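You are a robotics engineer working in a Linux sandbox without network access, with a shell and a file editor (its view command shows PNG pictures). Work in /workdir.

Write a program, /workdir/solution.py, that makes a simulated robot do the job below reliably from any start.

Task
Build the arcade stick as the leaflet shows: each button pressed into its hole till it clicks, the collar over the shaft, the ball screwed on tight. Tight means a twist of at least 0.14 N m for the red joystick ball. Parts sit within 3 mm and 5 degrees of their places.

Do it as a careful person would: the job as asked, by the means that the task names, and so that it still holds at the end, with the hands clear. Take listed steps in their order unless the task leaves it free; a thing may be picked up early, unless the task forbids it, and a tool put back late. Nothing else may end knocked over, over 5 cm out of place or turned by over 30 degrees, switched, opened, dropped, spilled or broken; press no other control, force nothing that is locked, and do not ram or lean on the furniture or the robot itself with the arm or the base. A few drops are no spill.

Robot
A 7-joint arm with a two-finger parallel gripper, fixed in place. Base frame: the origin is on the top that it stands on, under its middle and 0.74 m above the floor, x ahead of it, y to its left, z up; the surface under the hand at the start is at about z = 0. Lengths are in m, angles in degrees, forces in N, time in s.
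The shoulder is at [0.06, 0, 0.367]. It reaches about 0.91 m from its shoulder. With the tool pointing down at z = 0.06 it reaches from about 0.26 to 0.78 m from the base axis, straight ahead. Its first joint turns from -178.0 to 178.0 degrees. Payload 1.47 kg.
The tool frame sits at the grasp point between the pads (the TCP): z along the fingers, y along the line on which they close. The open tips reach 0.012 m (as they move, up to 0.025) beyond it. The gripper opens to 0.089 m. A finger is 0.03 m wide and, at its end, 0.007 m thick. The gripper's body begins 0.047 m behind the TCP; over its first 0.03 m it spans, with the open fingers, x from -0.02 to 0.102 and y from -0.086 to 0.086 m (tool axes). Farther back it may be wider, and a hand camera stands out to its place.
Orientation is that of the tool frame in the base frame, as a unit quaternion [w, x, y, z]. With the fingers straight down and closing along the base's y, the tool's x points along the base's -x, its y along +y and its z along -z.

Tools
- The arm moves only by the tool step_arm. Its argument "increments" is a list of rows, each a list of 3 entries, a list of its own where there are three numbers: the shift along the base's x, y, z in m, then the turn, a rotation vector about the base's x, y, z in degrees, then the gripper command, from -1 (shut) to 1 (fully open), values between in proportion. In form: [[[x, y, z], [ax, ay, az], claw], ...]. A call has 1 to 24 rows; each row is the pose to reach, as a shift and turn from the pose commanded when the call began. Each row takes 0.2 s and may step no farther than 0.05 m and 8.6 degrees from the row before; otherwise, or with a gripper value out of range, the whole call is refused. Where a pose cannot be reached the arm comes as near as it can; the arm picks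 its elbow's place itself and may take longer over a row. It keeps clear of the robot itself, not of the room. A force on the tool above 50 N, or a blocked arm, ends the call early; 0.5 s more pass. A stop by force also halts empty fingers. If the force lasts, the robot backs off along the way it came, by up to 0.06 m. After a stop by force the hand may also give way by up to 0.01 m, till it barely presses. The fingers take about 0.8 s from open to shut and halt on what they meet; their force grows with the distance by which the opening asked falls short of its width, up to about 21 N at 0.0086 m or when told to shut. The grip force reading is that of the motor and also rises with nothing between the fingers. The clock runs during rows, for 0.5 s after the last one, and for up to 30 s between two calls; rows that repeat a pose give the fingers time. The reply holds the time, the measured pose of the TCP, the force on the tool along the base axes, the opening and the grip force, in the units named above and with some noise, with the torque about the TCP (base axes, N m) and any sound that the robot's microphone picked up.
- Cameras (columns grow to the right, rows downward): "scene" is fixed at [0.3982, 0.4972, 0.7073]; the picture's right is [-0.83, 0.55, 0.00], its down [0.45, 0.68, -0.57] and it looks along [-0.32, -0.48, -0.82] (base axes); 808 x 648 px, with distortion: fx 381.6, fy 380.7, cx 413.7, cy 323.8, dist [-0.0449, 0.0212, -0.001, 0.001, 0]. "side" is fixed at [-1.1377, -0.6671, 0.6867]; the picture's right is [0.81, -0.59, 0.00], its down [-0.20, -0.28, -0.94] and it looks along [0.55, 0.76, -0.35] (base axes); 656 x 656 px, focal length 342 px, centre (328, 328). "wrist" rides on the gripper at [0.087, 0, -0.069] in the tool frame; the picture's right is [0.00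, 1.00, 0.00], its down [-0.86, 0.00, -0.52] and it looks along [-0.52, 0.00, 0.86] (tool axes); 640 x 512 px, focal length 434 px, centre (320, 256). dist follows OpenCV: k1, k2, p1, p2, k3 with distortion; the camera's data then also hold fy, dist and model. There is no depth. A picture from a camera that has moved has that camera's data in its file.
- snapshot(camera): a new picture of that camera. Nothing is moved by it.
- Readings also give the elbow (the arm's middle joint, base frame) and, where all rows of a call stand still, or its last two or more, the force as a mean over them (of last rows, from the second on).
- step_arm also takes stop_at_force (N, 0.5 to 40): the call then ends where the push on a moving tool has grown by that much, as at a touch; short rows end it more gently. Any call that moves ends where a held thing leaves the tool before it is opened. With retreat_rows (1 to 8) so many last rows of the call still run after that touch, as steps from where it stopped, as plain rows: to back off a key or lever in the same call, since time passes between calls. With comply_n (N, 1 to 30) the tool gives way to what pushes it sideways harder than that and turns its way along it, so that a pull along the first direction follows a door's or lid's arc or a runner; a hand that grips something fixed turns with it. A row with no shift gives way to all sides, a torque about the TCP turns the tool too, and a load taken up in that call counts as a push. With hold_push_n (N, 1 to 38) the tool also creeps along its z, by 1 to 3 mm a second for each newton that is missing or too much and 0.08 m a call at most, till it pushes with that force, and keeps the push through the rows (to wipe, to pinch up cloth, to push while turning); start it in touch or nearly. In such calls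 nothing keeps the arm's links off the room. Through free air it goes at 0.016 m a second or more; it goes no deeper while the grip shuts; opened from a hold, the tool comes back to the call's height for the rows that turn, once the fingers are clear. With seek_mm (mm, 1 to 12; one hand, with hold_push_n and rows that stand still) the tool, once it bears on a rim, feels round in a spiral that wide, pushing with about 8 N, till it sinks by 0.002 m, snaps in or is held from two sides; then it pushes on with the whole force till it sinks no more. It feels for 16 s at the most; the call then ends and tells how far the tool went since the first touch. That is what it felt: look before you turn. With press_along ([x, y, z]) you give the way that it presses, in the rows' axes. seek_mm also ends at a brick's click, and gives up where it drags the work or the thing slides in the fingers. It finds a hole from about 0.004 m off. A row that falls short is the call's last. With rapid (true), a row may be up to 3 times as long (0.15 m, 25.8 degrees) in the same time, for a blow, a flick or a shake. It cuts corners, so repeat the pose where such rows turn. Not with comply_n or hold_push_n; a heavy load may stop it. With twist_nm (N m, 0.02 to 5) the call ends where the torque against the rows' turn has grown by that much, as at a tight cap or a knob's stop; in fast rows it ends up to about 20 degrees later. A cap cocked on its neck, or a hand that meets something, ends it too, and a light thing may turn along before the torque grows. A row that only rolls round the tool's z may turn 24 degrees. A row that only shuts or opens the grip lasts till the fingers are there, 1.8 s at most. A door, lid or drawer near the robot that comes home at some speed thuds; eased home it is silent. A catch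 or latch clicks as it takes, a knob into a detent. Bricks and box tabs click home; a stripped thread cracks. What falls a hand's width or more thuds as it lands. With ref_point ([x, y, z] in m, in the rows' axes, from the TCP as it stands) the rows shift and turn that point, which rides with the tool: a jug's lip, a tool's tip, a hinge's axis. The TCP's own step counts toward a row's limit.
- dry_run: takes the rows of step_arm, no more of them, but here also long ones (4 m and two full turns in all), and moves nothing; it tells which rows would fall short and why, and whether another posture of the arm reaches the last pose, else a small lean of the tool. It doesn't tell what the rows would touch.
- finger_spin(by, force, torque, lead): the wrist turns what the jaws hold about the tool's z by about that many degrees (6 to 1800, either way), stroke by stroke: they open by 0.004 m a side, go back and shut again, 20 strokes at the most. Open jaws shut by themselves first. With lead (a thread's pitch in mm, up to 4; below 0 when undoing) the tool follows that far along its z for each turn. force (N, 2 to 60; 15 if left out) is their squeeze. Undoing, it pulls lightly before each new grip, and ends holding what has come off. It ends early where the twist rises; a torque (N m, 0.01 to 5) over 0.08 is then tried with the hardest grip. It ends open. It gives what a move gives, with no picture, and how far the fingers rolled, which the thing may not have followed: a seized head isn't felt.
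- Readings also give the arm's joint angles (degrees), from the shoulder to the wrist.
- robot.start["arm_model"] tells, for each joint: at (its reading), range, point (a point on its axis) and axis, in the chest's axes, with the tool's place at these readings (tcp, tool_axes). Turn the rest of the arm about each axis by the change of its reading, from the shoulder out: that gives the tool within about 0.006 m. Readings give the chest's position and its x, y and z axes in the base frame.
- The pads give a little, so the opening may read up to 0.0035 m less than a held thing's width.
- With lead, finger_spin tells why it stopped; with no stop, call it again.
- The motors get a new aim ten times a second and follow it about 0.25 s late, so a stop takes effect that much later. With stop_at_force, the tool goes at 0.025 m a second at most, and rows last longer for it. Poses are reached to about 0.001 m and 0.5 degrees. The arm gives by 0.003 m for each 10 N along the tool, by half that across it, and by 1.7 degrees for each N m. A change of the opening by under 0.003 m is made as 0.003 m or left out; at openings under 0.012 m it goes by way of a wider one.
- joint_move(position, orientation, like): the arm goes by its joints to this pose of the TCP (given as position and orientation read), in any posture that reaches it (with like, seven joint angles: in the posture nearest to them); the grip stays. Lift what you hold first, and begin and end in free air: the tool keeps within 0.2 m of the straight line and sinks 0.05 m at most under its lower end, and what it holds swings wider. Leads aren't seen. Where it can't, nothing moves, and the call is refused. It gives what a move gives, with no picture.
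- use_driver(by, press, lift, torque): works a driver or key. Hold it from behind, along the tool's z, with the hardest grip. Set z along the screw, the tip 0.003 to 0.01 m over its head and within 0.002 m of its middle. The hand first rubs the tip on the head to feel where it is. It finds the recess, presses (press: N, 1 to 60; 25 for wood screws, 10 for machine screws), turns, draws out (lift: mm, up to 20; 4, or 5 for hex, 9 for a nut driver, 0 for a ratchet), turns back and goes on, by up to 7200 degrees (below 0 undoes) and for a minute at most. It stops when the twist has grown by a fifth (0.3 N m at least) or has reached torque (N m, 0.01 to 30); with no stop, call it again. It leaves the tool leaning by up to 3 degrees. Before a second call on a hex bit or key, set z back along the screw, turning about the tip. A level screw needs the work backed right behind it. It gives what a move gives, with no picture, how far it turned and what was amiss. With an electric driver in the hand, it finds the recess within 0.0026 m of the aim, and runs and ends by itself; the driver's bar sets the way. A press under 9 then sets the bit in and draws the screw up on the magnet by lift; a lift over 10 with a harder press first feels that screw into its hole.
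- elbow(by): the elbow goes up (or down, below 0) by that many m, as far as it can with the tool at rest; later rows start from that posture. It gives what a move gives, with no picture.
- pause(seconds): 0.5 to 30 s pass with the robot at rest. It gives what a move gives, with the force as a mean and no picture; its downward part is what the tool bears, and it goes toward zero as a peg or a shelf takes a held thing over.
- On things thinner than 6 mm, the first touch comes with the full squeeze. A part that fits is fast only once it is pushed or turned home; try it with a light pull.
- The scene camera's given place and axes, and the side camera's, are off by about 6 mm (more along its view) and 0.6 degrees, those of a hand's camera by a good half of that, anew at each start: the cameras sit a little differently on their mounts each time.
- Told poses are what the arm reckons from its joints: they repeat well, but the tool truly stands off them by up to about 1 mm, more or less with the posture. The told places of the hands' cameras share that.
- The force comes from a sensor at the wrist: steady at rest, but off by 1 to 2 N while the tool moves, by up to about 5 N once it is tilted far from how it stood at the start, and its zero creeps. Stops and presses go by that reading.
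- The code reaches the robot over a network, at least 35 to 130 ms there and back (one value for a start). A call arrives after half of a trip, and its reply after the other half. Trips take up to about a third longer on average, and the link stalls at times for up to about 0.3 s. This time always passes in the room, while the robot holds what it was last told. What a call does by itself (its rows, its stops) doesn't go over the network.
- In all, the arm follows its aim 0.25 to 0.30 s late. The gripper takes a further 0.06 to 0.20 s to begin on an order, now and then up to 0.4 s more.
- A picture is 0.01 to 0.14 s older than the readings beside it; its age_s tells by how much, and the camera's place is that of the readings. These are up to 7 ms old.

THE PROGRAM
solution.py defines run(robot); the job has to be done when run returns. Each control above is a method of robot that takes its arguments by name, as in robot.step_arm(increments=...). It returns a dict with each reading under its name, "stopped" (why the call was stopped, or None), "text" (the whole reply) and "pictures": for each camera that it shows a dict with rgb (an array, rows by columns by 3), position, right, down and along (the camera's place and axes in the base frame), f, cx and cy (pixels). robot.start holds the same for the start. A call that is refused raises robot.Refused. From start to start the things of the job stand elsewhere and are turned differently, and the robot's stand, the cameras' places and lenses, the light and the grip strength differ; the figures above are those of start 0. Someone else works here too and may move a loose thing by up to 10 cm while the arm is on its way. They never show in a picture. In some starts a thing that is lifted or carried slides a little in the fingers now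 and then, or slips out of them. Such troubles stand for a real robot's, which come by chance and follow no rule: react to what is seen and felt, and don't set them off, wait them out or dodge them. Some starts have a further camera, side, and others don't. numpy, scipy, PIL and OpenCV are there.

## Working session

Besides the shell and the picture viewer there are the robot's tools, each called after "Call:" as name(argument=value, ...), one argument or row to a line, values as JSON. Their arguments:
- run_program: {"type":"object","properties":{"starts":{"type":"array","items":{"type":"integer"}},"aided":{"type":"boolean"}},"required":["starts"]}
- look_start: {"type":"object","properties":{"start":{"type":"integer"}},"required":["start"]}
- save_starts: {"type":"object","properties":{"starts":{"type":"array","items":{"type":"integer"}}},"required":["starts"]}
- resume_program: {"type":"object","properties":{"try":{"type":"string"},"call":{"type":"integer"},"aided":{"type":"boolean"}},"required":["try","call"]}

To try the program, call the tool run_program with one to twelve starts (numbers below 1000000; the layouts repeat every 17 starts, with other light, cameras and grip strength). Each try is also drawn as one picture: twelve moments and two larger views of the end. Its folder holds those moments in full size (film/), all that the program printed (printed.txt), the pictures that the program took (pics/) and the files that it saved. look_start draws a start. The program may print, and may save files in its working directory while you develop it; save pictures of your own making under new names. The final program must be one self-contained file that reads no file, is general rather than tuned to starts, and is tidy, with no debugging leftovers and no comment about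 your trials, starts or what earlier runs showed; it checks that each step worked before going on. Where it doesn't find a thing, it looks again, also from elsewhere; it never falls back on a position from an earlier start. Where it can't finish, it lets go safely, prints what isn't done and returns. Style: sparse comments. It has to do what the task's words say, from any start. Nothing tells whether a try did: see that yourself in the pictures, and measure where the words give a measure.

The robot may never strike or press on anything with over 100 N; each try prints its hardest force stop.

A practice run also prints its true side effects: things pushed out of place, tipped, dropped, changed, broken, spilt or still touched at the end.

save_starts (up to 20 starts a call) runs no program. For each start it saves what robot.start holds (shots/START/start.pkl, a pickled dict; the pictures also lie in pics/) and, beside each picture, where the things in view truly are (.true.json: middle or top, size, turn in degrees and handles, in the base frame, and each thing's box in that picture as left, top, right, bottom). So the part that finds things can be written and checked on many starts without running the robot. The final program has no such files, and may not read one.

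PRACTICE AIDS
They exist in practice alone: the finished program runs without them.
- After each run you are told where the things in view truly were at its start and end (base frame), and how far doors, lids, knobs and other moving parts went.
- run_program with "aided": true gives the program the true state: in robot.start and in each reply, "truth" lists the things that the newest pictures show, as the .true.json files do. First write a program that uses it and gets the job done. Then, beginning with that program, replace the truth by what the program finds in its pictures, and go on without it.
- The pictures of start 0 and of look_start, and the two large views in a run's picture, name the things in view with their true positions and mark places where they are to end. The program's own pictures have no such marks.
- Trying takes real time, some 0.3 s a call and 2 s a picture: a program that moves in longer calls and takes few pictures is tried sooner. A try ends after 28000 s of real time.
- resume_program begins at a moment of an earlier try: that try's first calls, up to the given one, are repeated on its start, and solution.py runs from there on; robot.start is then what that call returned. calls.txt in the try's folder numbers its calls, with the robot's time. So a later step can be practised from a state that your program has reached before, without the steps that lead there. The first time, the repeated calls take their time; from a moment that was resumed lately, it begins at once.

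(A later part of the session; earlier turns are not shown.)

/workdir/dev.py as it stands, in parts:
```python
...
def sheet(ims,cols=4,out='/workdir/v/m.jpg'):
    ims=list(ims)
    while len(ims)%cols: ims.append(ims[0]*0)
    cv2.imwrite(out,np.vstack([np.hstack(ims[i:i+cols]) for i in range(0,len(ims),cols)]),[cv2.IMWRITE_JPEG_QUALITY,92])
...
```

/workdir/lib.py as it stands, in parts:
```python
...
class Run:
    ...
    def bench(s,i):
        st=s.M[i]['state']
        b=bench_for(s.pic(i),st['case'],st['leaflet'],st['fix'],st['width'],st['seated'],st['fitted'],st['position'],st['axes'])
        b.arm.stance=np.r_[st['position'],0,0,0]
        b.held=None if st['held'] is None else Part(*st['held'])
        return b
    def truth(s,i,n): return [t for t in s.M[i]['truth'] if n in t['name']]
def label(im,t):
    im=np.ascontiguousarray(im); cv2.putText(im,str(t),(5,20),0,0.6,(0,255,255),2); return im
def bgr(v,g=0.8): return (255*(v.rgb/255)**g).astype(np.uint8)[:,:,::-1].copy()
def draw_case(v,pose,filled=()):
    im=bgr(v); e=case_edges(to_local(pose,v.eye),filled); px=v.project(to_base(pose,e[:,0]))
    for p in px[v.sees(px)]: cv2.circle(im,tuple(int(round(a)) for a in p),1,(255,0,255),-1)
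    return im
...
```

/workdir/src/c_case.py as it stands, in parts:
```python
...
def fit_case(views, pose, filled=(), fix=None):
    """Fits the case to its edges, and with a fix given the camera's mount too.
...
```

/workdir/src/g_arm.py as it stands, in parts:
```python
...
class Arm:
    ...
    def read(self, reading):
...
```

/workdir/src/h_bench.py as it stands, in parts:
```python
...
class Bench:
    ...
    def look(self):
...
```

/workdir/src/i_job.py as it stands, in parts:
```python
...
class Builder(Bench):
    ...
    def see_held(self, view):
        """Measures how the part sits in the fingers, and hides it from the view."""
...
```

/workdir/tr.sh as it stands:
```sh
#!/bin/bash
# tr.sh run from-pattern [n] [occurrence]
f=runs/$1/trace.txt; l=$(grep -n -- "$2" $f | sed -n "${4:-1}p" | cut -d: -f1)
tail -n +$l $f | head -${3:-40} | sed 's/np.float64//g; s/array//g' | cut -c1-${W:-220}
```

```bash
cd /workdir; W=250 ./tr.sh 011_start10 '>> start_thread' 75 | grep -v -E "fit_part|fit_case|dry" | cut -c1-200
```

```text
>> start_thread
>> hover (-0.085, -0.012) 0.083 1.5707963267948966
>> approach 0.1269999340264554
221 step_ 15  t=307.9 [392.3 -80.2 127.1] F [ 0.   0.2 -0.4] Tz 0.0 w=34.3 J [-57, 34, 57, 127, 134, -42, 15]  
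      stance [392.6 -81.1 116. ] [-150.     0.2    0. ] r=0.342 best cost 0.00 room 0.136
222 snap wrist #55
>> see_held
      held [-0.1 -0.5 32. ] [0.2 0. ]
223 step_ 4  t=309.7 [392.1 -81.4 119.1] F [-0.1 -0.1 -0.6] Tz 0.0 w=34.3 J [-56, 35, 55, 127, 133, -41, 16]  
224 snap wrist #56
>> see_held
      held [-0.  -0.6 32.2] [0.2 0. ]
225 step_ 2  t=311.4 [392.  -81.4 119.1] F [-0.1  0.  -0.7] Tz -0.01 w=34.3 J [-56, 35, 55, 127, 133, -41, 16]  
226 step_ 10 {'stop_at_force': 3} t=313.1 [391.6 -80.8 115.7] F [-0.1 -0.1 -0.4] Tz 0.0 w=34.3 J [-55, 35, 55, 127, 132, -40, 16] stopped in row 6: the force on the tool changed by as much as was aske
227 step_ 14  t=316.6 [392.4 -81.2 113.6] F [-2.7  0.8 -3. ] Tz 0.01 w=34.3 J [-37, 27, 31, 124, 155, -34, 85]  
228 step_ 11 {'stop_at_force': 3} t=317.6 [392.4 -81.3 113.6] F [-1.6  0.6 -0.9] Tz -0.03 w=34.3 J [-37, 27, 31, 124, 154, -34, 85] stopped in row 2: the force on the tool changed by as much as was as
229 step_ 1  t=318.9 [392.8 -81.5 113.9] F [-0.2 -0.2 -0.1] Tz -0.01 w=43.9 J [-37, 27, 31, 124, 154, -34, 85]  
>> approach 0.172
231 step_ 8  t=321.4 [392.9 -80.8 171.9] F [-0.2  0.2 -0.1] Tz -0.01 w=43.9 J [-49, 22, 44, 123, 156, -42, 54]  
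      stance [393.1 -81.1 172. ] [-210.    0.    0.] r=0.343 best cost 0.05 room 0.160
232 snap wrist #57
>> seen_at ball (-0.085, -0.012)
>> tighten 0.08045981519490783
>> approach 0.15
234 step_ 2  t=323.1 [392.5 -82.1 150.3] F [-0.1 -0.2 -0.1] Tz 0.0 w=51.2 J [-47, 24, 42, 124, 153, -39, 56]  
      stance [393.1 -81.8 113.5] [-210.    0.    0.] r=0.343 best cost 0.00 room 0.152
235 step_ 2  t=324.2 [392.2 -80.9 112.8] F [-0.1 -0.1 -0.4] Tz 0.0 w=51.2 J [-42, 29, 37, 125, 148, -34, 61]  
236 finge 0 {'by': 1080, 'force': 20, 'torque': 0.2, 'lead': 1.15} t=387.7 [391.6 -81.7 110.6] F [-0.2  0.3 -0.3] Tz -0.01 w=50.7 J [-16, 25, 4, 123, 176, -31, 154]  ['fingers rolled: 1020.0', 'stroke
237 finge 0 {'by': 1080, 'force': 20, 'torque': 0.2, 'lead': 1.15} t=449.6 [392.7 -81.6 109.6] F [-0.7  0.2 -0.2] Tz 0.0 w=50.7 J [-16, 25, 4, 123, 176, -31, 154]  ['fingers rolled: 900.0', 'strokes: 
238 finge 0 {'by': 1080, 'force': 20, 'torque': 0.2, 'lead': 1.15} t=484.9 [392.8 -81.1 109.8] F [-0.4 -0.2 -0.5] Tz -0.01 w=51.2 J [-54, 35, 54, 128, 131, -39, 10] the twist at the wrist rose to the 
>> approach 0.16499999999999998
245 step_ 22  t=491.0 [370.3 -49.7 176.3] F [-0.5 -0.1 -0.3] Tz -0.01 w=51.2 J [-75, 58, 91, 136, 114, -67, -117]  
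246 step_ 22  t=493.8 [358.7 -32.6 190.2] F [-0.3  0.2 -0.6] Tz 0.0 w=51.2 J [-71, 86, 101, 142, 101, -94, -175]  ['out of reach, approached as far as the arm can: row 11 (row 11: joint 6, 7 at its en
247 step_ 16  t=494.7 [358.6 -32.7 190.3] F [-0.4  0.2 -0.4] Tz 0.0 w=51.2 J [-71, 86, 101, 142, 101, -94, -175]  ['out of reach, approached as far as the arm can: row 1 (row 1: joint 6, 7 at its end 
!! approach the hand didn't get there (None)
!! tighten the hand didn't get there (None)
>> recover
248 step_ 3  t=496.1 [358.  -31.9 209.8] F [-0.4  0.1 -0.3] Tz -0.01 w=51.2 J [-70, 84, 104, 141, 104, -94, -175]  
>> approach 0.172
255 step_ 22  t=497.7 [358.  -31.9 209.8] F [-0.6  0.3 -0.3] Tz -0.01 w=51.2 J [-70, 84, 104, 141, 104, -94, -175]  ['out of reach, approached as far as the arm can: row 1 (row 1: joint 6, 7 at its en
256 step_ 6  t=498.6 [356.9 -30.6 209.8] F [-0.6  0.1 -0.3] Tz -0.01 w=51.2 J [-70, 84, 104, 141, 104, -94, -175]  ['out of reach, approached as far as the arm can: row 1 (row 1: joint 6, 7 at its end
!! approach the hand didn't get there (None)
>> recover
257 step_ 3  t=500.0 [356.6 -29.  229.4] F [-0.4 -0.1 -0.2] Tz 0.0 w=51.2 J [-70, 81, 107, 140, 108, -95, -175]  
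>> approach 0.172
259 step_ 22  t=505.3 [392.4 -81.  175. ] F [-0.5  0.  -0.4] Tz 0.0 w=51.2 J [-71, 40, 76, 127, 128, -54, -46]  
260 step_ 2  t=506.3 [394.1 -83.7 172.2] F [-0.6  0.2 -0.1] Tz 0.0 w=51.2 J [-70, 39, 74, 126, 129, -53, -40]  
      stance [393.1 -81.8 172. ] [-90.   0.   0.] r=0.343 best cost 0.05 room 0.164
261 snap wrist #58
>> seen_at ball (-0.085, -0.012)
>> tighten 0.07430578941701305
>> approach 0.15
263 step_ 2  t=507.9 [391.7 -81.1 150.2] F [-0.4  0.3 -0.1] Tz -0.01 w=51.2 J [-68, 40, 71, 128, 127, -49, -38]  
      stance [393.3 -81.  107.3] [-90.   0.   0.] r=0.343 best cost 0.00 room 0.132
264 step_ 3  t=509.2 [393.7 -81.  107.4] F [-0.8  0.  -0.2] Tz 0.0 w=51.2 J [-61, 42, 63, 129, 121, -45, -32]  
```

```bash
cd /workdir; W=250 ./tr.sh 011_start9 '>> pick white' 95 | cut -c1-190 | awk '!/dry/ || (NR%4==0)'
```

```text
>> pick white
>> find white
>> approach 0.19
17 step_ 8  t=29.0 [382.  442.3 189.6] F [ 0.  -0.1  0.1] Tz 0.0 w=88.7 J [47, 24, 7, 108, -4, 47, 62]  
      stance [381.6 441.3 190. ] [-60.   0.   0.] r=0.546 best cost 0.04 room 0.121
18 snap wrist #6
>> scan
      fit_part white [384.2 449.2   4. ] [0. 0.] 0.44 (0.006, 0.006, 0.003, 0)
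      fit_part collar [378.6 454.3   6.6] [0. 0.] 1.00 (0.006, 0.006, 0.003, 0)
      fit_part red [267.6 447.4   4.5] [0. 0.] 0.96 (0.006, 0.006, 0.003, 0)
      fit_part ball [271.9 446.8  10.1] [ 0. -0.] 0.72 (0.006, 0.006, 0.003, 0)
      fit_part red [263.1 519.6   4.6] [0. 0.] 0.92 (0.006, 0.006, 0.003, 0)
      fit_part ball [268.  517.5  10.6] [ 0. -0.] 0.73 (0.006, 0.006, 0.003, 0)
      fit_part ball [371.4 528.2   0.6] [ 0. -0.] 1.00 (0.006, 0.006, 0.003, 0)
      fit_part blue [323.3 450.8   5.4] [-0.  0.] 1.00 (0.006, 0.006, 0.003, 0)
      fit_part blue [318.5 522.8   5.1] [0. 0.] 0.96 (0.006, 0.006, 0.003, 0)
>> approach 0.19
20 step_ 15  t=35.2 [323.6 -78.6 190.2] F [0.1 0.2 0.4] Tz 0.01 w=88.7 J [0, -26, -19, 165, -12, 39, 69]  
      stance [323.6 -78.7 190. ] [-60.   0.   0.] r=0.275 best cost 0.04 room 0.111
21 snap wrist #7
>> scan
      fit_part white [322.3 -70.    7. ] [-0.  0.] 1.00 (0.006, 0.006, 0.003, 0)
      fit_part yellow [376.4 -66.3   6.7] [ 0. -0.] 1.00 (0.006, 0.006, 0.003, 0)
      fit_part green [268.2 -60.1   5.7] [0. 0.] 1.00 (0.006, 0.006, 0.003, 0)
      fit_part green [280.4  11.1   5.4] [ 0. -0.] 1.00 (0.006, 0.006, 0.003, 0)
>> approach 0.12
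22 step_ 22  t=41.5 [330.3  -9.7 227.7] F [ 0.1 -0.1  0.2] Tz -0.01 w=43.5 J [36, -41, -40, 162, -31, 55, -58]  
23 step_ 2  t=42.5 [330.5  -7.8 229.5] F [0.  0.  0.4] Tz 0.0 w=43.5 J [38, -42, -42, 161, -32, 56, -64]  
24 joint 0  t=46.2 [329.5  -7.5 230.4] F [ 0.2  0.  -0.2] Tz 0.01 w=43.5 J [93, 9, -101, 136, -166, -46, 74]  
26 step_ 8  t=48.5 [321.9 -69.9 119. ] F [ 0.3 -0.2  0.4] Tz 0.01 w=43.5 J [25, 19, -49, 140, -149, -29, -4]  
      stance [322.3 -70.   46.5] [150.   0.   0.] r=0.272 best cost 0.17 room 0.087
27 snap wrist #8
      fit_part white [321.5 -68.3   5.9] [0. 0.] 0.98 (0.004, 0.004, 0.002, 0)
      fit_part white [321.8 -68.7   5. ] [-0.  0.] 0.98 (0.004, 0.004, 0, 0)
28 step_ 3  t=50.0 [322.  -67.7  70.3] F [0.1 0.  0.3] Tz 0.01 w=43.5 J [11, 25, -36, 142, -137, -21, -18]  
29 step_ 4 {'stop_at_force': 6} t=51.8 [322.2 -69.3  44.2] F [0.2 0.  0.4] Tz 0.01 w=43.5 J [2, 28, -28, 142, -131, -17, -25]  
30 snap wrist #9
      fit_part white [321.7 -68.1   5.9] [-0. -0.] 0.45 (0.004, 0.004, 0.002, 0)
      fit_part white [321.6 -68.    5.9] [-0. -0.] 0.45 (0.004, 0.004, 0.002, 0)
      fit_part white [321.6 -68.    6. ] [-0. -0.] 0.46 (0.004, 0.004, 0.002, 0)
>> scan
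      fit_part green [267.8 -59.    5.1] [-0.  0.] 1.00 (0.006, 0.006, 0.003, 0)
      fit_part green [280.3  12.    5. ] [-0. -0.] 0.83 (0.006, 0.006, 0.003, 0)
!! pick the white part isn't where it was
>> recover
31 step_ 3  t=54.9 [322.2 -68.4  64.5] F [ 0.3 -0.1  0.1] Tz 0.01 w=43.5 J [9, 26, -35, 142, -135, -21, -20]  
>> approach 0.14
33 step_ 10  t=57.7 [409.2 128.6 139.7] F [ 0.  -0.3  0.4] Tz 0.0 w=43.5 J [49, 30, -39, 117, -150, -41, 1]  
      stance [409.4 128.1 140. ] [150.   0.   0.] r=0.372 best cost 0.05 room 0.111
34 snap wrist #10
>> seen_at white (0.1, 0.056)
      fit_case (1, ([355., 230.]), (268.72), None, 0.98)
>> pick white
>> find white
>> approach 0.19
35 dry would fall short: row 18, 19, 20, 21, 22, 23, 24 (row 18: the arm would meet the robot's body; short by 0.025 m and 6.0 degrees; no clear posture reaches the last pose from here; it d
39 dry would fall short: row 17, 18, 19, 20, 21, 22, 23, 24 (row 17: the arm would meet the robot's body; short by 0.012 m and 2.0 degrees; another posture of the arm reaches the last pose)
41 step_ 12  t=61.9 [328.8  23.9 230. ] F [ 0.1 -0.1  0.4] Tz 0.0 w=43.5 J [95, 16, -100, 136, -158, -48, 63]  
42 joint 0  t=62.8 [329.   23.9 230.1] F [0.2 0.  0.3] Tz 0.0 w=43.5 J [93, 19, -100, 137, -154, -49, 60]  
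43 dry would fall short: row 15, 16, 17, 18, 19, 20, 21, 22, 23, 24 (row 15: the arm would meet the robot's body; short by 0.014 m and 5.0 degrees; no clear posture reaches the last pose fro
47 dry would fall short: row 15, 16, 17, 18, 19, 20, 21, 22, 23, 24 (row 15: the arm would meet the robot's body; short by 0.017 m and 4.0 degrees; another posture of the arm reaches the las
49 step_ 2  t=64.3 [329.2  24.  230.1] F [0.2 0.1 0.1] Tz 0.0 w=43.5 J [92, 19, -99, 136, -154, -49, 60]  
50 joint 0  t=68.3 [328.7  23.7 229.8] F [0.1 0.  0.2] Tz 0.0 w=43.5 J [5, -33, -1, 164, 0, 49, -89]  
51 dry would fall short: row 21, 22, 23, 24 (row 21: the arm would meet the robot's body; short by 0.007 m and 0.0 degrees; another posture of the arm reaches the last pose)
55 dry would fall short: row 22, 23, 24 (row 22: the arm would meet the robot's body; short by 0.007 m and 1.0 degrees; no clear posture reaches the last pose from here; it does with the too
57 step_ 22  t=73.8 [328.7  23.7 229.6] F [-0.1 -0.1 -0.1] Tz 0.01 w=43.5 J [-24, -38, 30, 163, 23, 52, 49]  
58 step_ 4  t=75.2 [328.9  24.1 229.8] F [ 0.  -0.4  0.3] Tz 0.0 w=43.5 J [-28, -40, 36, 162, 27, 54, 68]  
59 joint 0  t=79.0 [329.1  23.6 230. ] F [ 0.1 -0.2  0. ] Tz -0.01 w=43.5 J [-89, 9, 100, 135, 167, -46, -74]  
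63 dry would fall short: row 19, 20, 21, 22, 23, 24 (row 19: the arm would meet the robot's body; short by 0.009 m and 2.0 degrees; another posture of the arm reaches the last pose)
!! approach the place is out of reach
!! find the place is out of reach
!! pick the place is out of reach
>> recover
66 step_ 3  t=80.7 [329.3  23.4 249.8] F [ 0.1 -0.1  0.3] Tz 0.0 w=43.5 J [-94, 13, 108, 134, 162, -50, -69]  
>> approach 0.14
68 step_ 6  t=82.6 [407.9 129.2 139.1] F [ 0.  -0.1  0.4] Tz 0.0 w=43.5 J [-21, 38, 57, 120, 134, -47, -47]  
      stance [408.8 128.7 140. ] [-90.   0.   0.] r=0.372 best cost 0.05 room 0.100
69 snap wrist #11
```

```bash
cd /workdir; cat > t_c4.py <<'EOF'
exec(open('lib.py').read())
ims=[]
for n,i in [('011_start5',27),('011_start5',30),('011_start8',33)]:
    R=Run(n); b=R.bench(i); v=b.look()
    if b.held is not None:
        b.grasped=b.held
        try: b.see_held(v)
        except Setback as e: print(e)
    r=fit_case([v],b.case,b.seated); print(n,i,r, b.case)
    ims.append(label(draw_case(v,r[0],b.seated),f'{n} {i}'))
for n,i in [('011_start9',9),('011_start8',None)]:
    R=Run(n)
    if i is None:
        L=open(R.dir+'/trace.txt').read().split('\n'); k=[j for j,l in enumerate(L) if "isn't where" in l][0]; i=int([l for l in L[:k] if 'snap' in l][-1].split('#')[1])
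    v=R.bench(i).look(); ims.append(label(bgr(v),f'{n} {i}')); print(R.truth(i,'white snap'),R.truth(i-1,'white snap'))
sheet(ims,3)
EOF
python3 t_c4.py
```

```text
011_start5 27 (array([ 0.26, -0.15,  4.05]), None, 0.397212543554007) [ 0.26 -0.15  4.05]
011_start5 30 (array([ 0.26, -0.15,  4.04]), None, 0.42953020134228187) [ 0.26 -0.15  4.05]
011_start8 33 (array([0.28, 0.23, 4.38]), None, 0.5631399317406144) [0.28 0.23 4.38]
[{'name': 'small white snap-in button', 'centre': [0.322, -0.069, 0.02], 'size': [0.028, 0.028, 0.031], 'yaw': -100.0, 'tilt': 0, 'foot_top_z': [0.005, 0.036]}] [{'name': 'small white snap-in button', 'centre': [0.322, -0.069, 0.02], 'size': [0.028, 0.028, 0.031], 'yaw': -100.0, 'tilt': 0, 'foot_top_z': [0.005, 0.036]}]
[{'name': 'small white snap-in button', 'centre': [0.319, -0.099, 0.02], 'size': [0.028, 0.028, 0.031], 'yaw': 96.0, 'tilt': 0, 'foot_top_z': [0.005, 0.036]}] [{'name': 'small white snap-in button', 'centre': [0.319, -0.099, 0.02], 'size': [0.028, 0.028, 0.031], 'yaw': 96.0, 'tilt': 0, 'foot_top_z': [0.005, 0.036]}]
```

View /workdir/v/m.jpg

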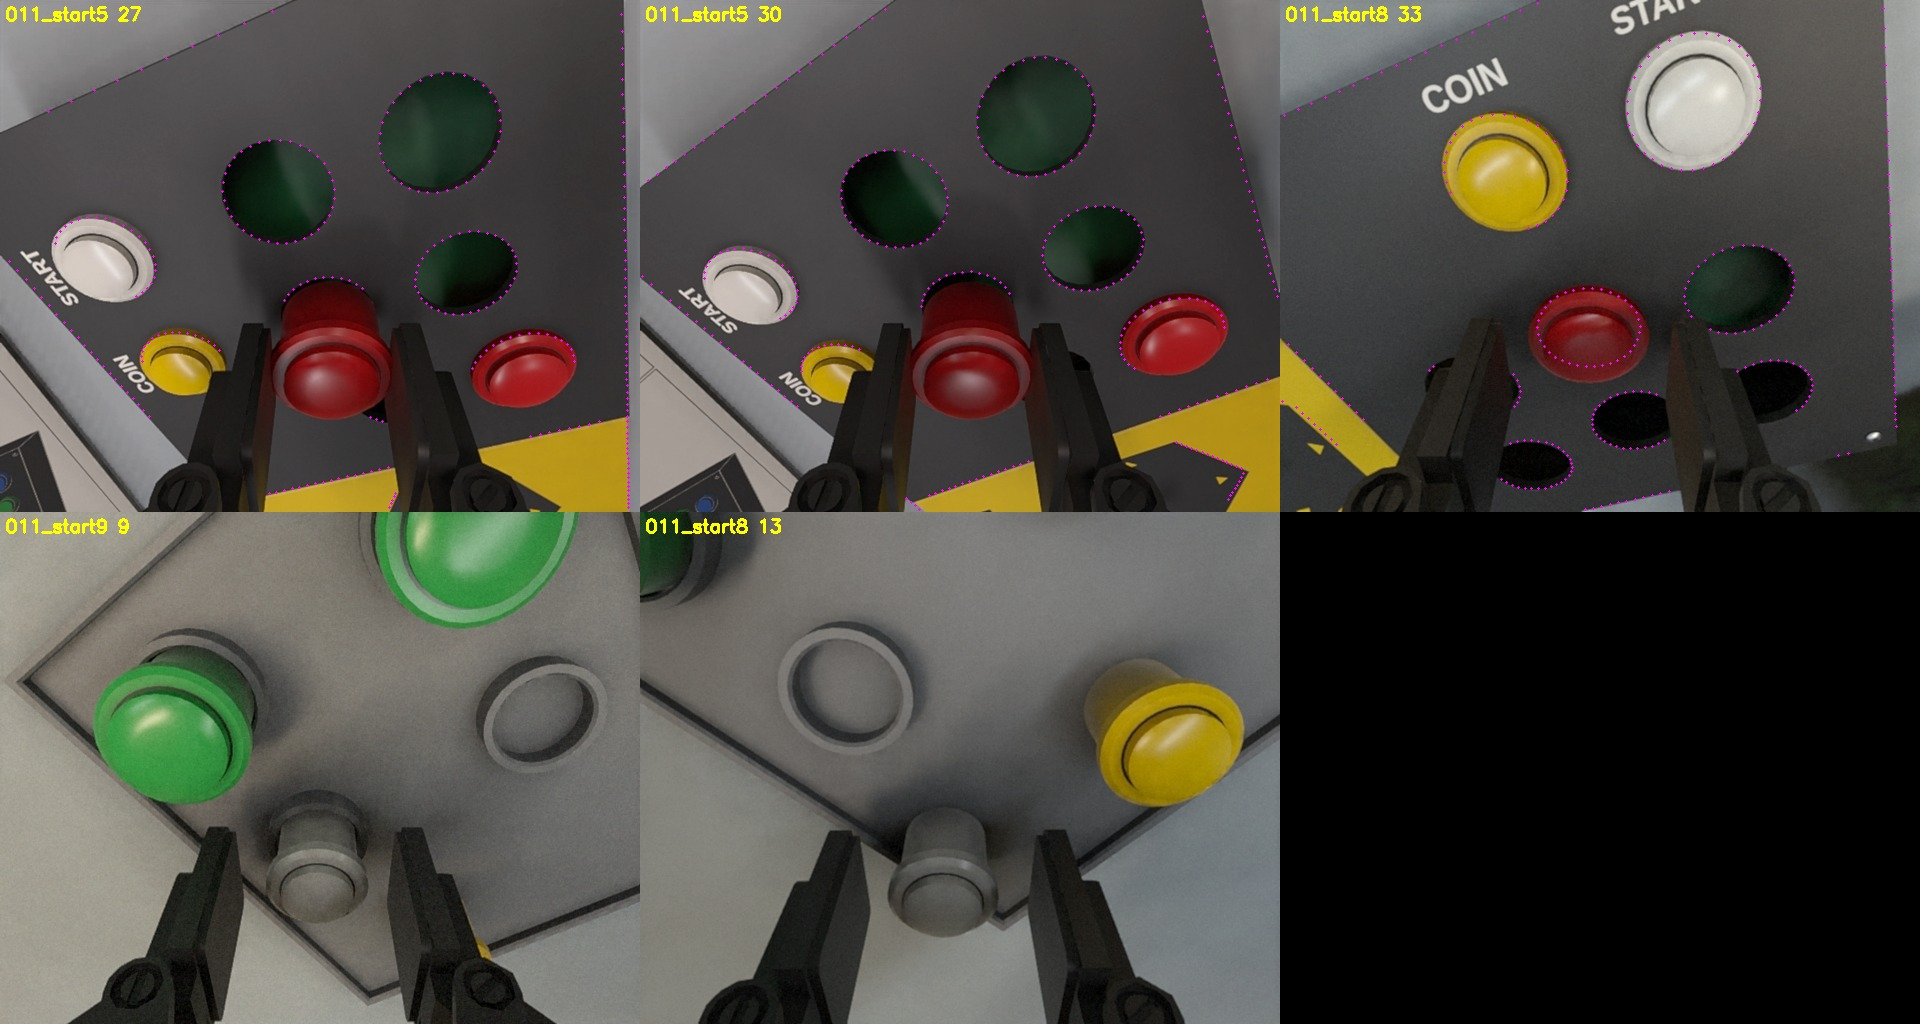

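```bash
cd /workdir && ls && wc -l src/*.py && cat build.sh && cat src/a_head.py src/b_view.py src/c_case.py
```

```text
base.py
build.sh
cal.pkl
cal_ball.py
cal_case.py
cal_held.py
cal_held2.py
cal_part.py
cal_part2.py
cal_part3.py
dev.py
dump_log.py
geo.py
kin.py
lib.py
loose.pkl
loose_res.pkl
mk_loose.py
mont.py
pics
runs
shots
show.py
solution.py
src
start0
t_a.py
t_b.py
t_c.py
t_c3.py
t_c4.py
t_case.py
t_case2.py
t_held.py
t_held3.py
t_inner.py
t_jm.py
t_leaf.py
t_leaf2.py
t_loose.py
t_mount.py
t_part.py
t_plate.py
t_scan.py
t_scan2.py
t_seen.py
t_settle.py
t_surv.py
tr.sh
v
   79 src/a_head.py
  105 src/b_view.py
  119 src/c_case.py
   91 src/d_part.py
   44 src/e_leaflet.py
   48 src/f_scan.py
  163 src/g_arm.py
  250 src/h_bench.py
  260 src/i_job.py
   65 src/z_trace.py
 1224 total
#!/bin/bash
cd /workdir
if [ "$1" = final ]; then cat src/[a-y]_*.py > solution.py; else cat src/[a-z]_*.py > solution.py; fi
python3 -c "import ast;ast.parse(open('solution.py').read())" && wc -l solution.py
"""Builds the arcade stick: eight snap-in buttons, the dust collar and the ball top."""
from collections import namedtuple
from functools import partial
from itertools import product

import cv2
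import numpy as np
from scipy.optimize import least_squares
from scipy.spatial.transform import Rotation

UP = np.array([0.0, 0.0, 1.0])
TRAY = 0.005

# Case frame: x from the stick to the buttons, y towards COIN and START.
UNDERSIDE, PANEL = 0.004, 0.049
CASE_HALF = (0.14, 0.085)
YELLOW_END = -0.03
SHAFT = (-0.085, -0.012)
SHAFT_TOP = 0.082
HEXAGON = 0.0437

# The leaflet's button steps in order: colour, hole, hole radius.
HOLES = [
    ("white", (0.100, 0.056), 0.012), ("yellow", (0.056, 0.056), 0.012),
    ("red", (0.056, 0.004), 0.015), ("red", (0.012, -0.050), 0.015),
    ("blue", (0.012, -0.006), 0.015), ("blue", (0.100, -0.042), 0.015),
    ("green", (0.100, 0.002), 0.015), ("green", (0.056, -0.040), 0.015),
]

# profile: (radius, height) from the foot up. rings: sharp circles on the top as (radius, height, the side
# to which they darken, the least cosine between their outward direction and the eye).
Shape = namedtuple("Shape", "colour radius middle sunk profile rings")
Part = namedtuple("Part", "kind foot axis share")
FLANGE, BUTTON = 0.022, 0.031


def button_shape(colour, hole):
    body, rim, cap = hole - 0.00025, hole + 0.002, hole - 0.0025
    profile = [(body - 0.0014, 0), (body, 0.0018), (body, FLANGE), (rim, FLANGE), (rim, 0.0249), (cap, 0.0264),
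               (cap, 0.029), (0.8 * cap, 0.0297), (0.5 * cap, 0.0305), (0, BUTTON)]
    return Shape(colour, rim, 0.017, 0.024, profile, [(rim, 0.0249, 1, -0.3), (rim - 0.0037, 0.0262, -1, -0.05)])


SHAPES = {colour: button_shape(colour, radius) for colour, _, radius in HOLES}
SHAPES["collar"] = Shape("white", 0.019, 0.005, 0.002, [(0.019, 0), (0.019, 0.0024), (0.009, 0.0024), (0.0092, 0.016)],
                         [(0.019, 0.0024, 1, -0.35), (0.009, 0.016, 1, 0.15), (0.005, 0.0155, -1, -1)])
SHAPES["ball"] = Shape("red", 0.0175, 0.0165, 0.0, [(0.0175 * np.sin(a), 0.0165 - 0.0175 * np.cos(a))
                                               for a in np.linspace(0.35, np.pi, 40)], [])


def unit(v):
    v = np.asarray(v, float)
    return v / np.maximum(np.linalg.norm(v, axis=-1, keepdims=True), 1e-12)


def turn(rotvec):
    return Rotation.from_rotvec(rotvec).as_matrix()


def wrap(angle):
    return (angle + np.pi) % (2 * np.pi) - np.pi


def lean(axis):
    """The shortest turn from upright to an axis, as a rotation vector."""
    return unit(np.cross(UP, axis) + [1e-9, 0, 0]) * np.arccos(np.clip(axis[2], -1, 1))


def to_base(pose, points):
    """Points given in a frame (x, y, yaw) that lies on the table, in the base frame."""
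    return np.asarray(points, float) @ turn(UP * pose[2]).T + [pose[0], pose[1], 0.0]


def to_local(pose, points):
    return (np.asarray(points, float) - [pose[0], pose[1], 0.0]) @ turn(UP * pose[2])


def middle(part):
    return part.foot + SHAPES[part.kind].middle * part.axis


class View:
    """A picture with its camera; fix holds the mount's error (shift, turn) in camera axes."""

    def __init__(self, picture, fix=None):
        self.rgb = np.asarray(picture["rgb"], np.float32)
        self.grey = self.rgb.mean(2)
        self.told = np.array(picture["position"], float)
        axes = np.array([picture["right"], picture["down"], picture["along"]], float).T
        self.told_axes = Rotation.from_matrix(axes).as_matrix()
        self.focal = np.array([picture["f"], picture.get("fy", picture["f"])], float)
        self.centre = np.array([picture["cx"], picture["cy"]], float) - 0.5
        self.dist = np.array(picture.get("dist", np.zeros(5)), float)
        self.free = np.ones(self.rgb.shape[:2], np.uint8)
        self.correct(np.zeros(6) if fix is None else fix)

    def correct(self, fix):
        self.eye = self.told + self.told_axes @ fix[:3]
        self.axes = self.told_axes @ turn(fix[3:])

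    def project(self, points):
        local = (np.asarray(points, float) - self.eye) @ self.axes
        n = local[..., :2] / np.maximum(local[..., 2:], 1e-3)
        if self.dist.any():
            k1, k2, p1, p2, k3 = self.dist[:5]
            x, y = np.clip(n[..., 0], -3, 3), np.clip(n[..., 1], -3, 3)
            r2 = x * x + y * y
            gain = 1 + r2 * (k1 + r2 * (k2 + r2 * k3))
            n = np.stack([x * gain + 2 * p1 * x * y + p2 * (r2 + 2 * x * x),
                          y * gain + p1 * (r2 + 2 * y * y) + 2 * p2 * x * y], -1)
        return n * self.focal + self.centre

    def on_level(self, pixels, z):
        matrix = np.array([[self.focal[0], 0, self.centre[0]], [0, self.focal[1], self.centre[1]], [0, 0, 1]])
        n = cv2.undistortPoints(np.asarray(pixels, float).reshape(-1, 1, 2), matrix, self.dist).reshape(-1, 2)
        rays = np.c_[n, np.ones(len(n))] @ self.axes.T
        return self.eye + rays * ((z - self.eye[2]) / np.minimum(rays[:, 2:], -1e-3))

    def sample(self, image, pixels):
        pixels = np.clip(pixels, -9999, 9999).astype(np.float32)
        return cv2.remap(image, pixels[..., 0], pixels[..., 1], cv2.INTER_LINEAR)

    def sees(self, pixels):
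        height, width = self.free.shape
        u, v = np.round(np.clip(pixels[..., 0], -1, width)), np.round(np.clip(pixels[..., 1], -1, height))
        inside = (u >= 2) & (u < width - 2) & (v >= 2) & (v < height - 2)
        return inside & (self.free[(v * inside).astype(int), (u * inside).astype(int)] > 0)

    def hide(self, points):
        hull = cv2.convexHull(np.clip(self.project(points), -3000, 3000).astype(np.int32))
        cv2.fillConvexPoly(self.free, hull, 0)

    def tone(self, colour):
        """One channel in which a thing of this colour is bright."""
        if colour == "white":
            return self.grey - self.rgb.std(2)
        mix = {"yellow": (0.5, 0.6, -1.1), "red": (1, -0.6, -0.5), "green": (-0.7, 1, -0.3), "blue": (-0.7, -0.25, 1)}
        return self.rgb @ np.float32(mix[colour])

    def scale(self, point):
        """Pixels per metre at a point."""
        return self.focal[0] / max((point - self.eye) @ self.axes[:, 2], 0.02)


def edge_normals(view, edges):
    """Outward normals in the picture of edges given as point, outward direction and tangent."""
    pixels = view.project(edges[:, 0])
    along = unit(view.project(edges[:, 0] + 1e-4 * edges[:, 2]) - pixels)
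    normals = np.c_[along[:, 1], -along[:, 0]]
    outward = view.project(edges[:, 0] + 1e-4 * edges[:, 1]) - pixels
    return normals * np.sign(np.sum(normals * outward, 1) + 1e-12)[:, None]


def find_edges(view, image, pixels, normals, span):
    """Looks along each normal for the nearest strong step; a one-channel image must fall outwards."""
    along = np.c_[-normals[:, 1], normals[:, 0]]
    steps = np.arange(-span - 1.5, span + 1.6, 0.5)
    line = pixels[:, None] + steps[:, None] * normals[:, None]
    profile = sum(view.sample(image, line + k * along[:, None]) for k in (-2, -1, 0, 1, 2)) / 5
    drop = profile[:, :-4] - profile[:, 4:]
    drop = np.linalg.norm(drop, axis=2) / np.sqrt(3) if drop.ndim == 3 else np.maximum(drop, 0)
    steps = steps[2:-2]
    peak = (drop[:, 1:-1] >= drop[:, :-2]) & (drop[:, 1:-1] > drop[:, 2:])
    best = np.argmax(peak * drop[:, 1:-1] * np.exp(-0.5 * (steps[1:-1] / span) ** 2), 1) + 1
    rows = np.arange(len(pixels))
    a, b, c = drop[rows, best - 1], drop[rows, best], drop[rows, best + 1]
    offset = steps[best] + 0.25 * np.clip((c - a) / np.maximum(2 * b - a - c, 1e-6), -1, 1)
    seen = view.sees(pixels) & view.sees(line[:, 0]) & view.sees(line[:, -1])
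    return pixels + offset[:, None] * normals, b * peak[rows, best - 1], seen


def circle(radius, z, count, centre=(0.0, 0.0)):
    """Points, outward directions and tangents of a level circle."""
    a = (np.arange(count) + 0.5) * 2 * np.pi / count
    outward = np.c_[np.cos(a), np.sin(a), np.zeros(count)]
    return np.stack([outward * radius + [centre[0], centre[1], z], outward, np.cross(UP, outward)], 1)


def segment(a, b, pitch=0.003):
    a, b = np.asarray(a, float), np.asarray(b, float)
    count = max(2, int(np.linalg.norm(b - a) / pitch))
    points = a + np.linspace(0.06, 0.94, count)[:, None] * (b - a)
    tangents = np.tile(unit(b - a), (count, 1))
    return np.stack([points, np.cross(tangents, UP), tangents], 1)


def robust(residuals, width):
    return np.sign(residuals) * width * np.sqrt(np.log1p((residuals / width) ** 2))


def likeness(rgb, colour):
    """From 0 to 1, how surely each pixel has this colour."""
    r, g, b = (rgb[..., i] + 8 for i in range(3))
    if colour == "yellow":
        ratio = np.minimum(np.minimum(r, g) / b / 1.3, 2.1 * np.minimum(g / r, r / g))
    elif colour == "red":
        ratio = r / np.maximum(g, b) / 1.45
    elif colour == "green":
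        ratio = np.minimum(g / r / 1.1, 1.08 * g / b)
    else:
        ratio = np.minimum(b / r / 1.15, 1.06 * b / g)
    return np.clip((ratio - 1.05) / 0.25, 0, 1)


def level_map(view, z, centre, half, cell):
    """The picture laid flat on the level z: its colours, which cells are seen, and their places."""
    steps = np.arange(-half, half, cell)
    x, y = np.meshgrid(centre[0] + steps, centre[1] + steps)
    places = np.stack([x, y, np.full_like(x, z)], -1)
    pixels = view.project(places)
    return view.sample(cv2.GaussianBlur(view.rgb, (0, 0), 1.0), pixels), view.sees(pixels), places


def case_kernels(yaw, cell):
    steps = np.arange(-0.2, 0.2001, cell)
    u, v = np.meshgrid(steps, steps)
    x, y = u * np.cos(yaw) + v * np.sin(yaw), v * np.cos(yaw) - u * np.sin(yaw)
    dx, dy = abs(x - SHAFT[0]), abs(y - SHAFT[1])
    hexagon = np.maximum(dx, 0.5 * dx + 0.866 * dy) < 0.866 * HEXAGON
    top = (abs(x) < CASE_HALF[0]) & (abs(y) < CASE_HALF[1])
    around = ~top & (abs(x) < CASE_HALF[0] + 0.03) & (abs(y) < CASE_HALF[1] + 0.03)
    yellow, black, hexagon, around = (np.float32(m / m.sum()) for m in (
        top & (x < YELLOW_END) & ~hexagon, top & (x > YELLOW_END), hexagon, around))
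    return yellow - 0.5 * hexagon - 0.7 * black - 0.5 * around, 0.15 * (yellow + around - hexagon) - 0.15 * black


def search_case(view):
    """The best match for the yellow and black top: its pose and a score of up to about 1.3."""
    pose, half, yaws = np.array([0.3, 0.0, 0.0]), 0.85, np.radians(np.arange(0, 360, 6))
    for cell in (0.008, 0.002):
        rgb, seen, places = level_map(view, PANEL, pose, half, cell)
        if seen.sum() < 50:
            return pose, 0.0
        light = np.log(rgb[..., :2].mean(2) + 5)
        light = np.float32(np.clip(light - np.percentile(light[seen], 60), -1.5, 0.5) * seen)
        yellow = np.float32(likeness(rgb, "yellow") * seen)
        score = -np.inf
        for yaw in yaws:
            first, second = case_kernels(yaw, cell)
            match = cv2.matchTemplate(yellow, first, cv2.TM_CCORR) + cv2.matchTemplate(light, second, cv2.TM_CCORR)
            i, j = np.unravel_index(match.argmax(), match.shape)
            if match[i, j] > score:
                score, best = match[i, j], np.r_[places[i + len(first) // 2, j + len(first) // 2, :2], yaw]
        pose, half, yaws = best, 0.225, best[2] + np.radians(np.arange(-6, 6.1, 1))
    return pose, float(score)


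def case_edges(eye, filled):
    """The edges of the case's top that show clearly from the eye (case frame)."""
    edges = []
    for i, (colour, place, radius) in enumerate(HOLES):
        if i in filled:
            radius, height, _, least = SHAPES[colour].rings[0]
            ring = circle(radius, PANEL - FLANGE + height, 36, place)
            edges.append(ring[ring[:, 1] @ unit(eye - [*place, PANEL]) > least])
        else:
            edges.append(circle(radius, PANEL, 36, place))
    corners = circle(HEXAGON, PANEL, 6, SHAFT)[:, 0]
    edges += [segment(corners[i - 1], corners[i]) for i in range(6)]
    a, b = CASE_HALF
    edges.append(segment((YELLOW_END, -b, PANEL), (YELLOW_END, b, PANEL), 0.004))
    for i, side in product((0, 1), (-1, 1)):
        z, pitch = (PANEL, 0.004) if side * eye[i] < CASE_HALF[i] else (UNDERSIDE, 0.01)
        ends = [(side * a, k * b, z) if i == 0 else (k * a, side * b, z) for k in (-1, 1)]
        edges.append(segment(*ends, pitch))
    return np.concatenate(edges)


def fit_case(views, pose, filled=(), fix=None):
    """Fits the case to its edges, and with a fix given the camera's mount too.

    Returns the pose, the fix and the share of edges met in the worst view (0 where they leave the pose loose)."""
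    start = np.r_[pose, [] if fix is None else fix]
    spread = np.r_[0.01, 0.01, 0.05, [] if fix is None else [0.004] * 3 + [0.007] * 3]
    models = [case_edges(to_local(pose, view.eye), filled) for view in views]
    x = start.copy()

    def misses(x):
        out = []
        for view, (points, targets, normals) in zip(views, found):
            if fix is not None:
                view.correct(x[3:])
            out.append(np.sum((view.project(to_base(x, points)) - targets) * normals, 1))
        return out

    for span in (16, 10, 6, 3, 2, 2):
        found, counts = [], []
        for view, model in zip(views, models):
            edges = model @ turn(UP * x[2]).T
            edges[:, 0, :2] += x[:2]
            normals = edge_normals(view, edges)
            targets, strength, seen = find_edges(view, view.rgb, view.project(edges[:, 0]), normals, span)
            good = seen & (strength > 4)
            found.append((model[good, 0], targets[good], normals[good]))
            counts.append(seen.sum())
        if min(len(points) for points, _, _ in found) < 40:
            return np.array(pose), fix, 0.0
        result = least_squares(lambda x: np.r_[robust(np.concatenate(misses(x)), span / 4), (x - start) / spread],
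                               x, x_scale=spread, max_nfev=8)
        x = result.x
    share = min(np.sum(abs(miss) < 0.9) / count for miss, count in zip(misses(x), counts))
    loose = np.sqrt(np.diag(np.linalg.inv(result.jac.T @ result.jac))[:2].max()) > 0.001
    return x[:3], None if fix is None else x[3:], 0.0 if loose else float(share)
```

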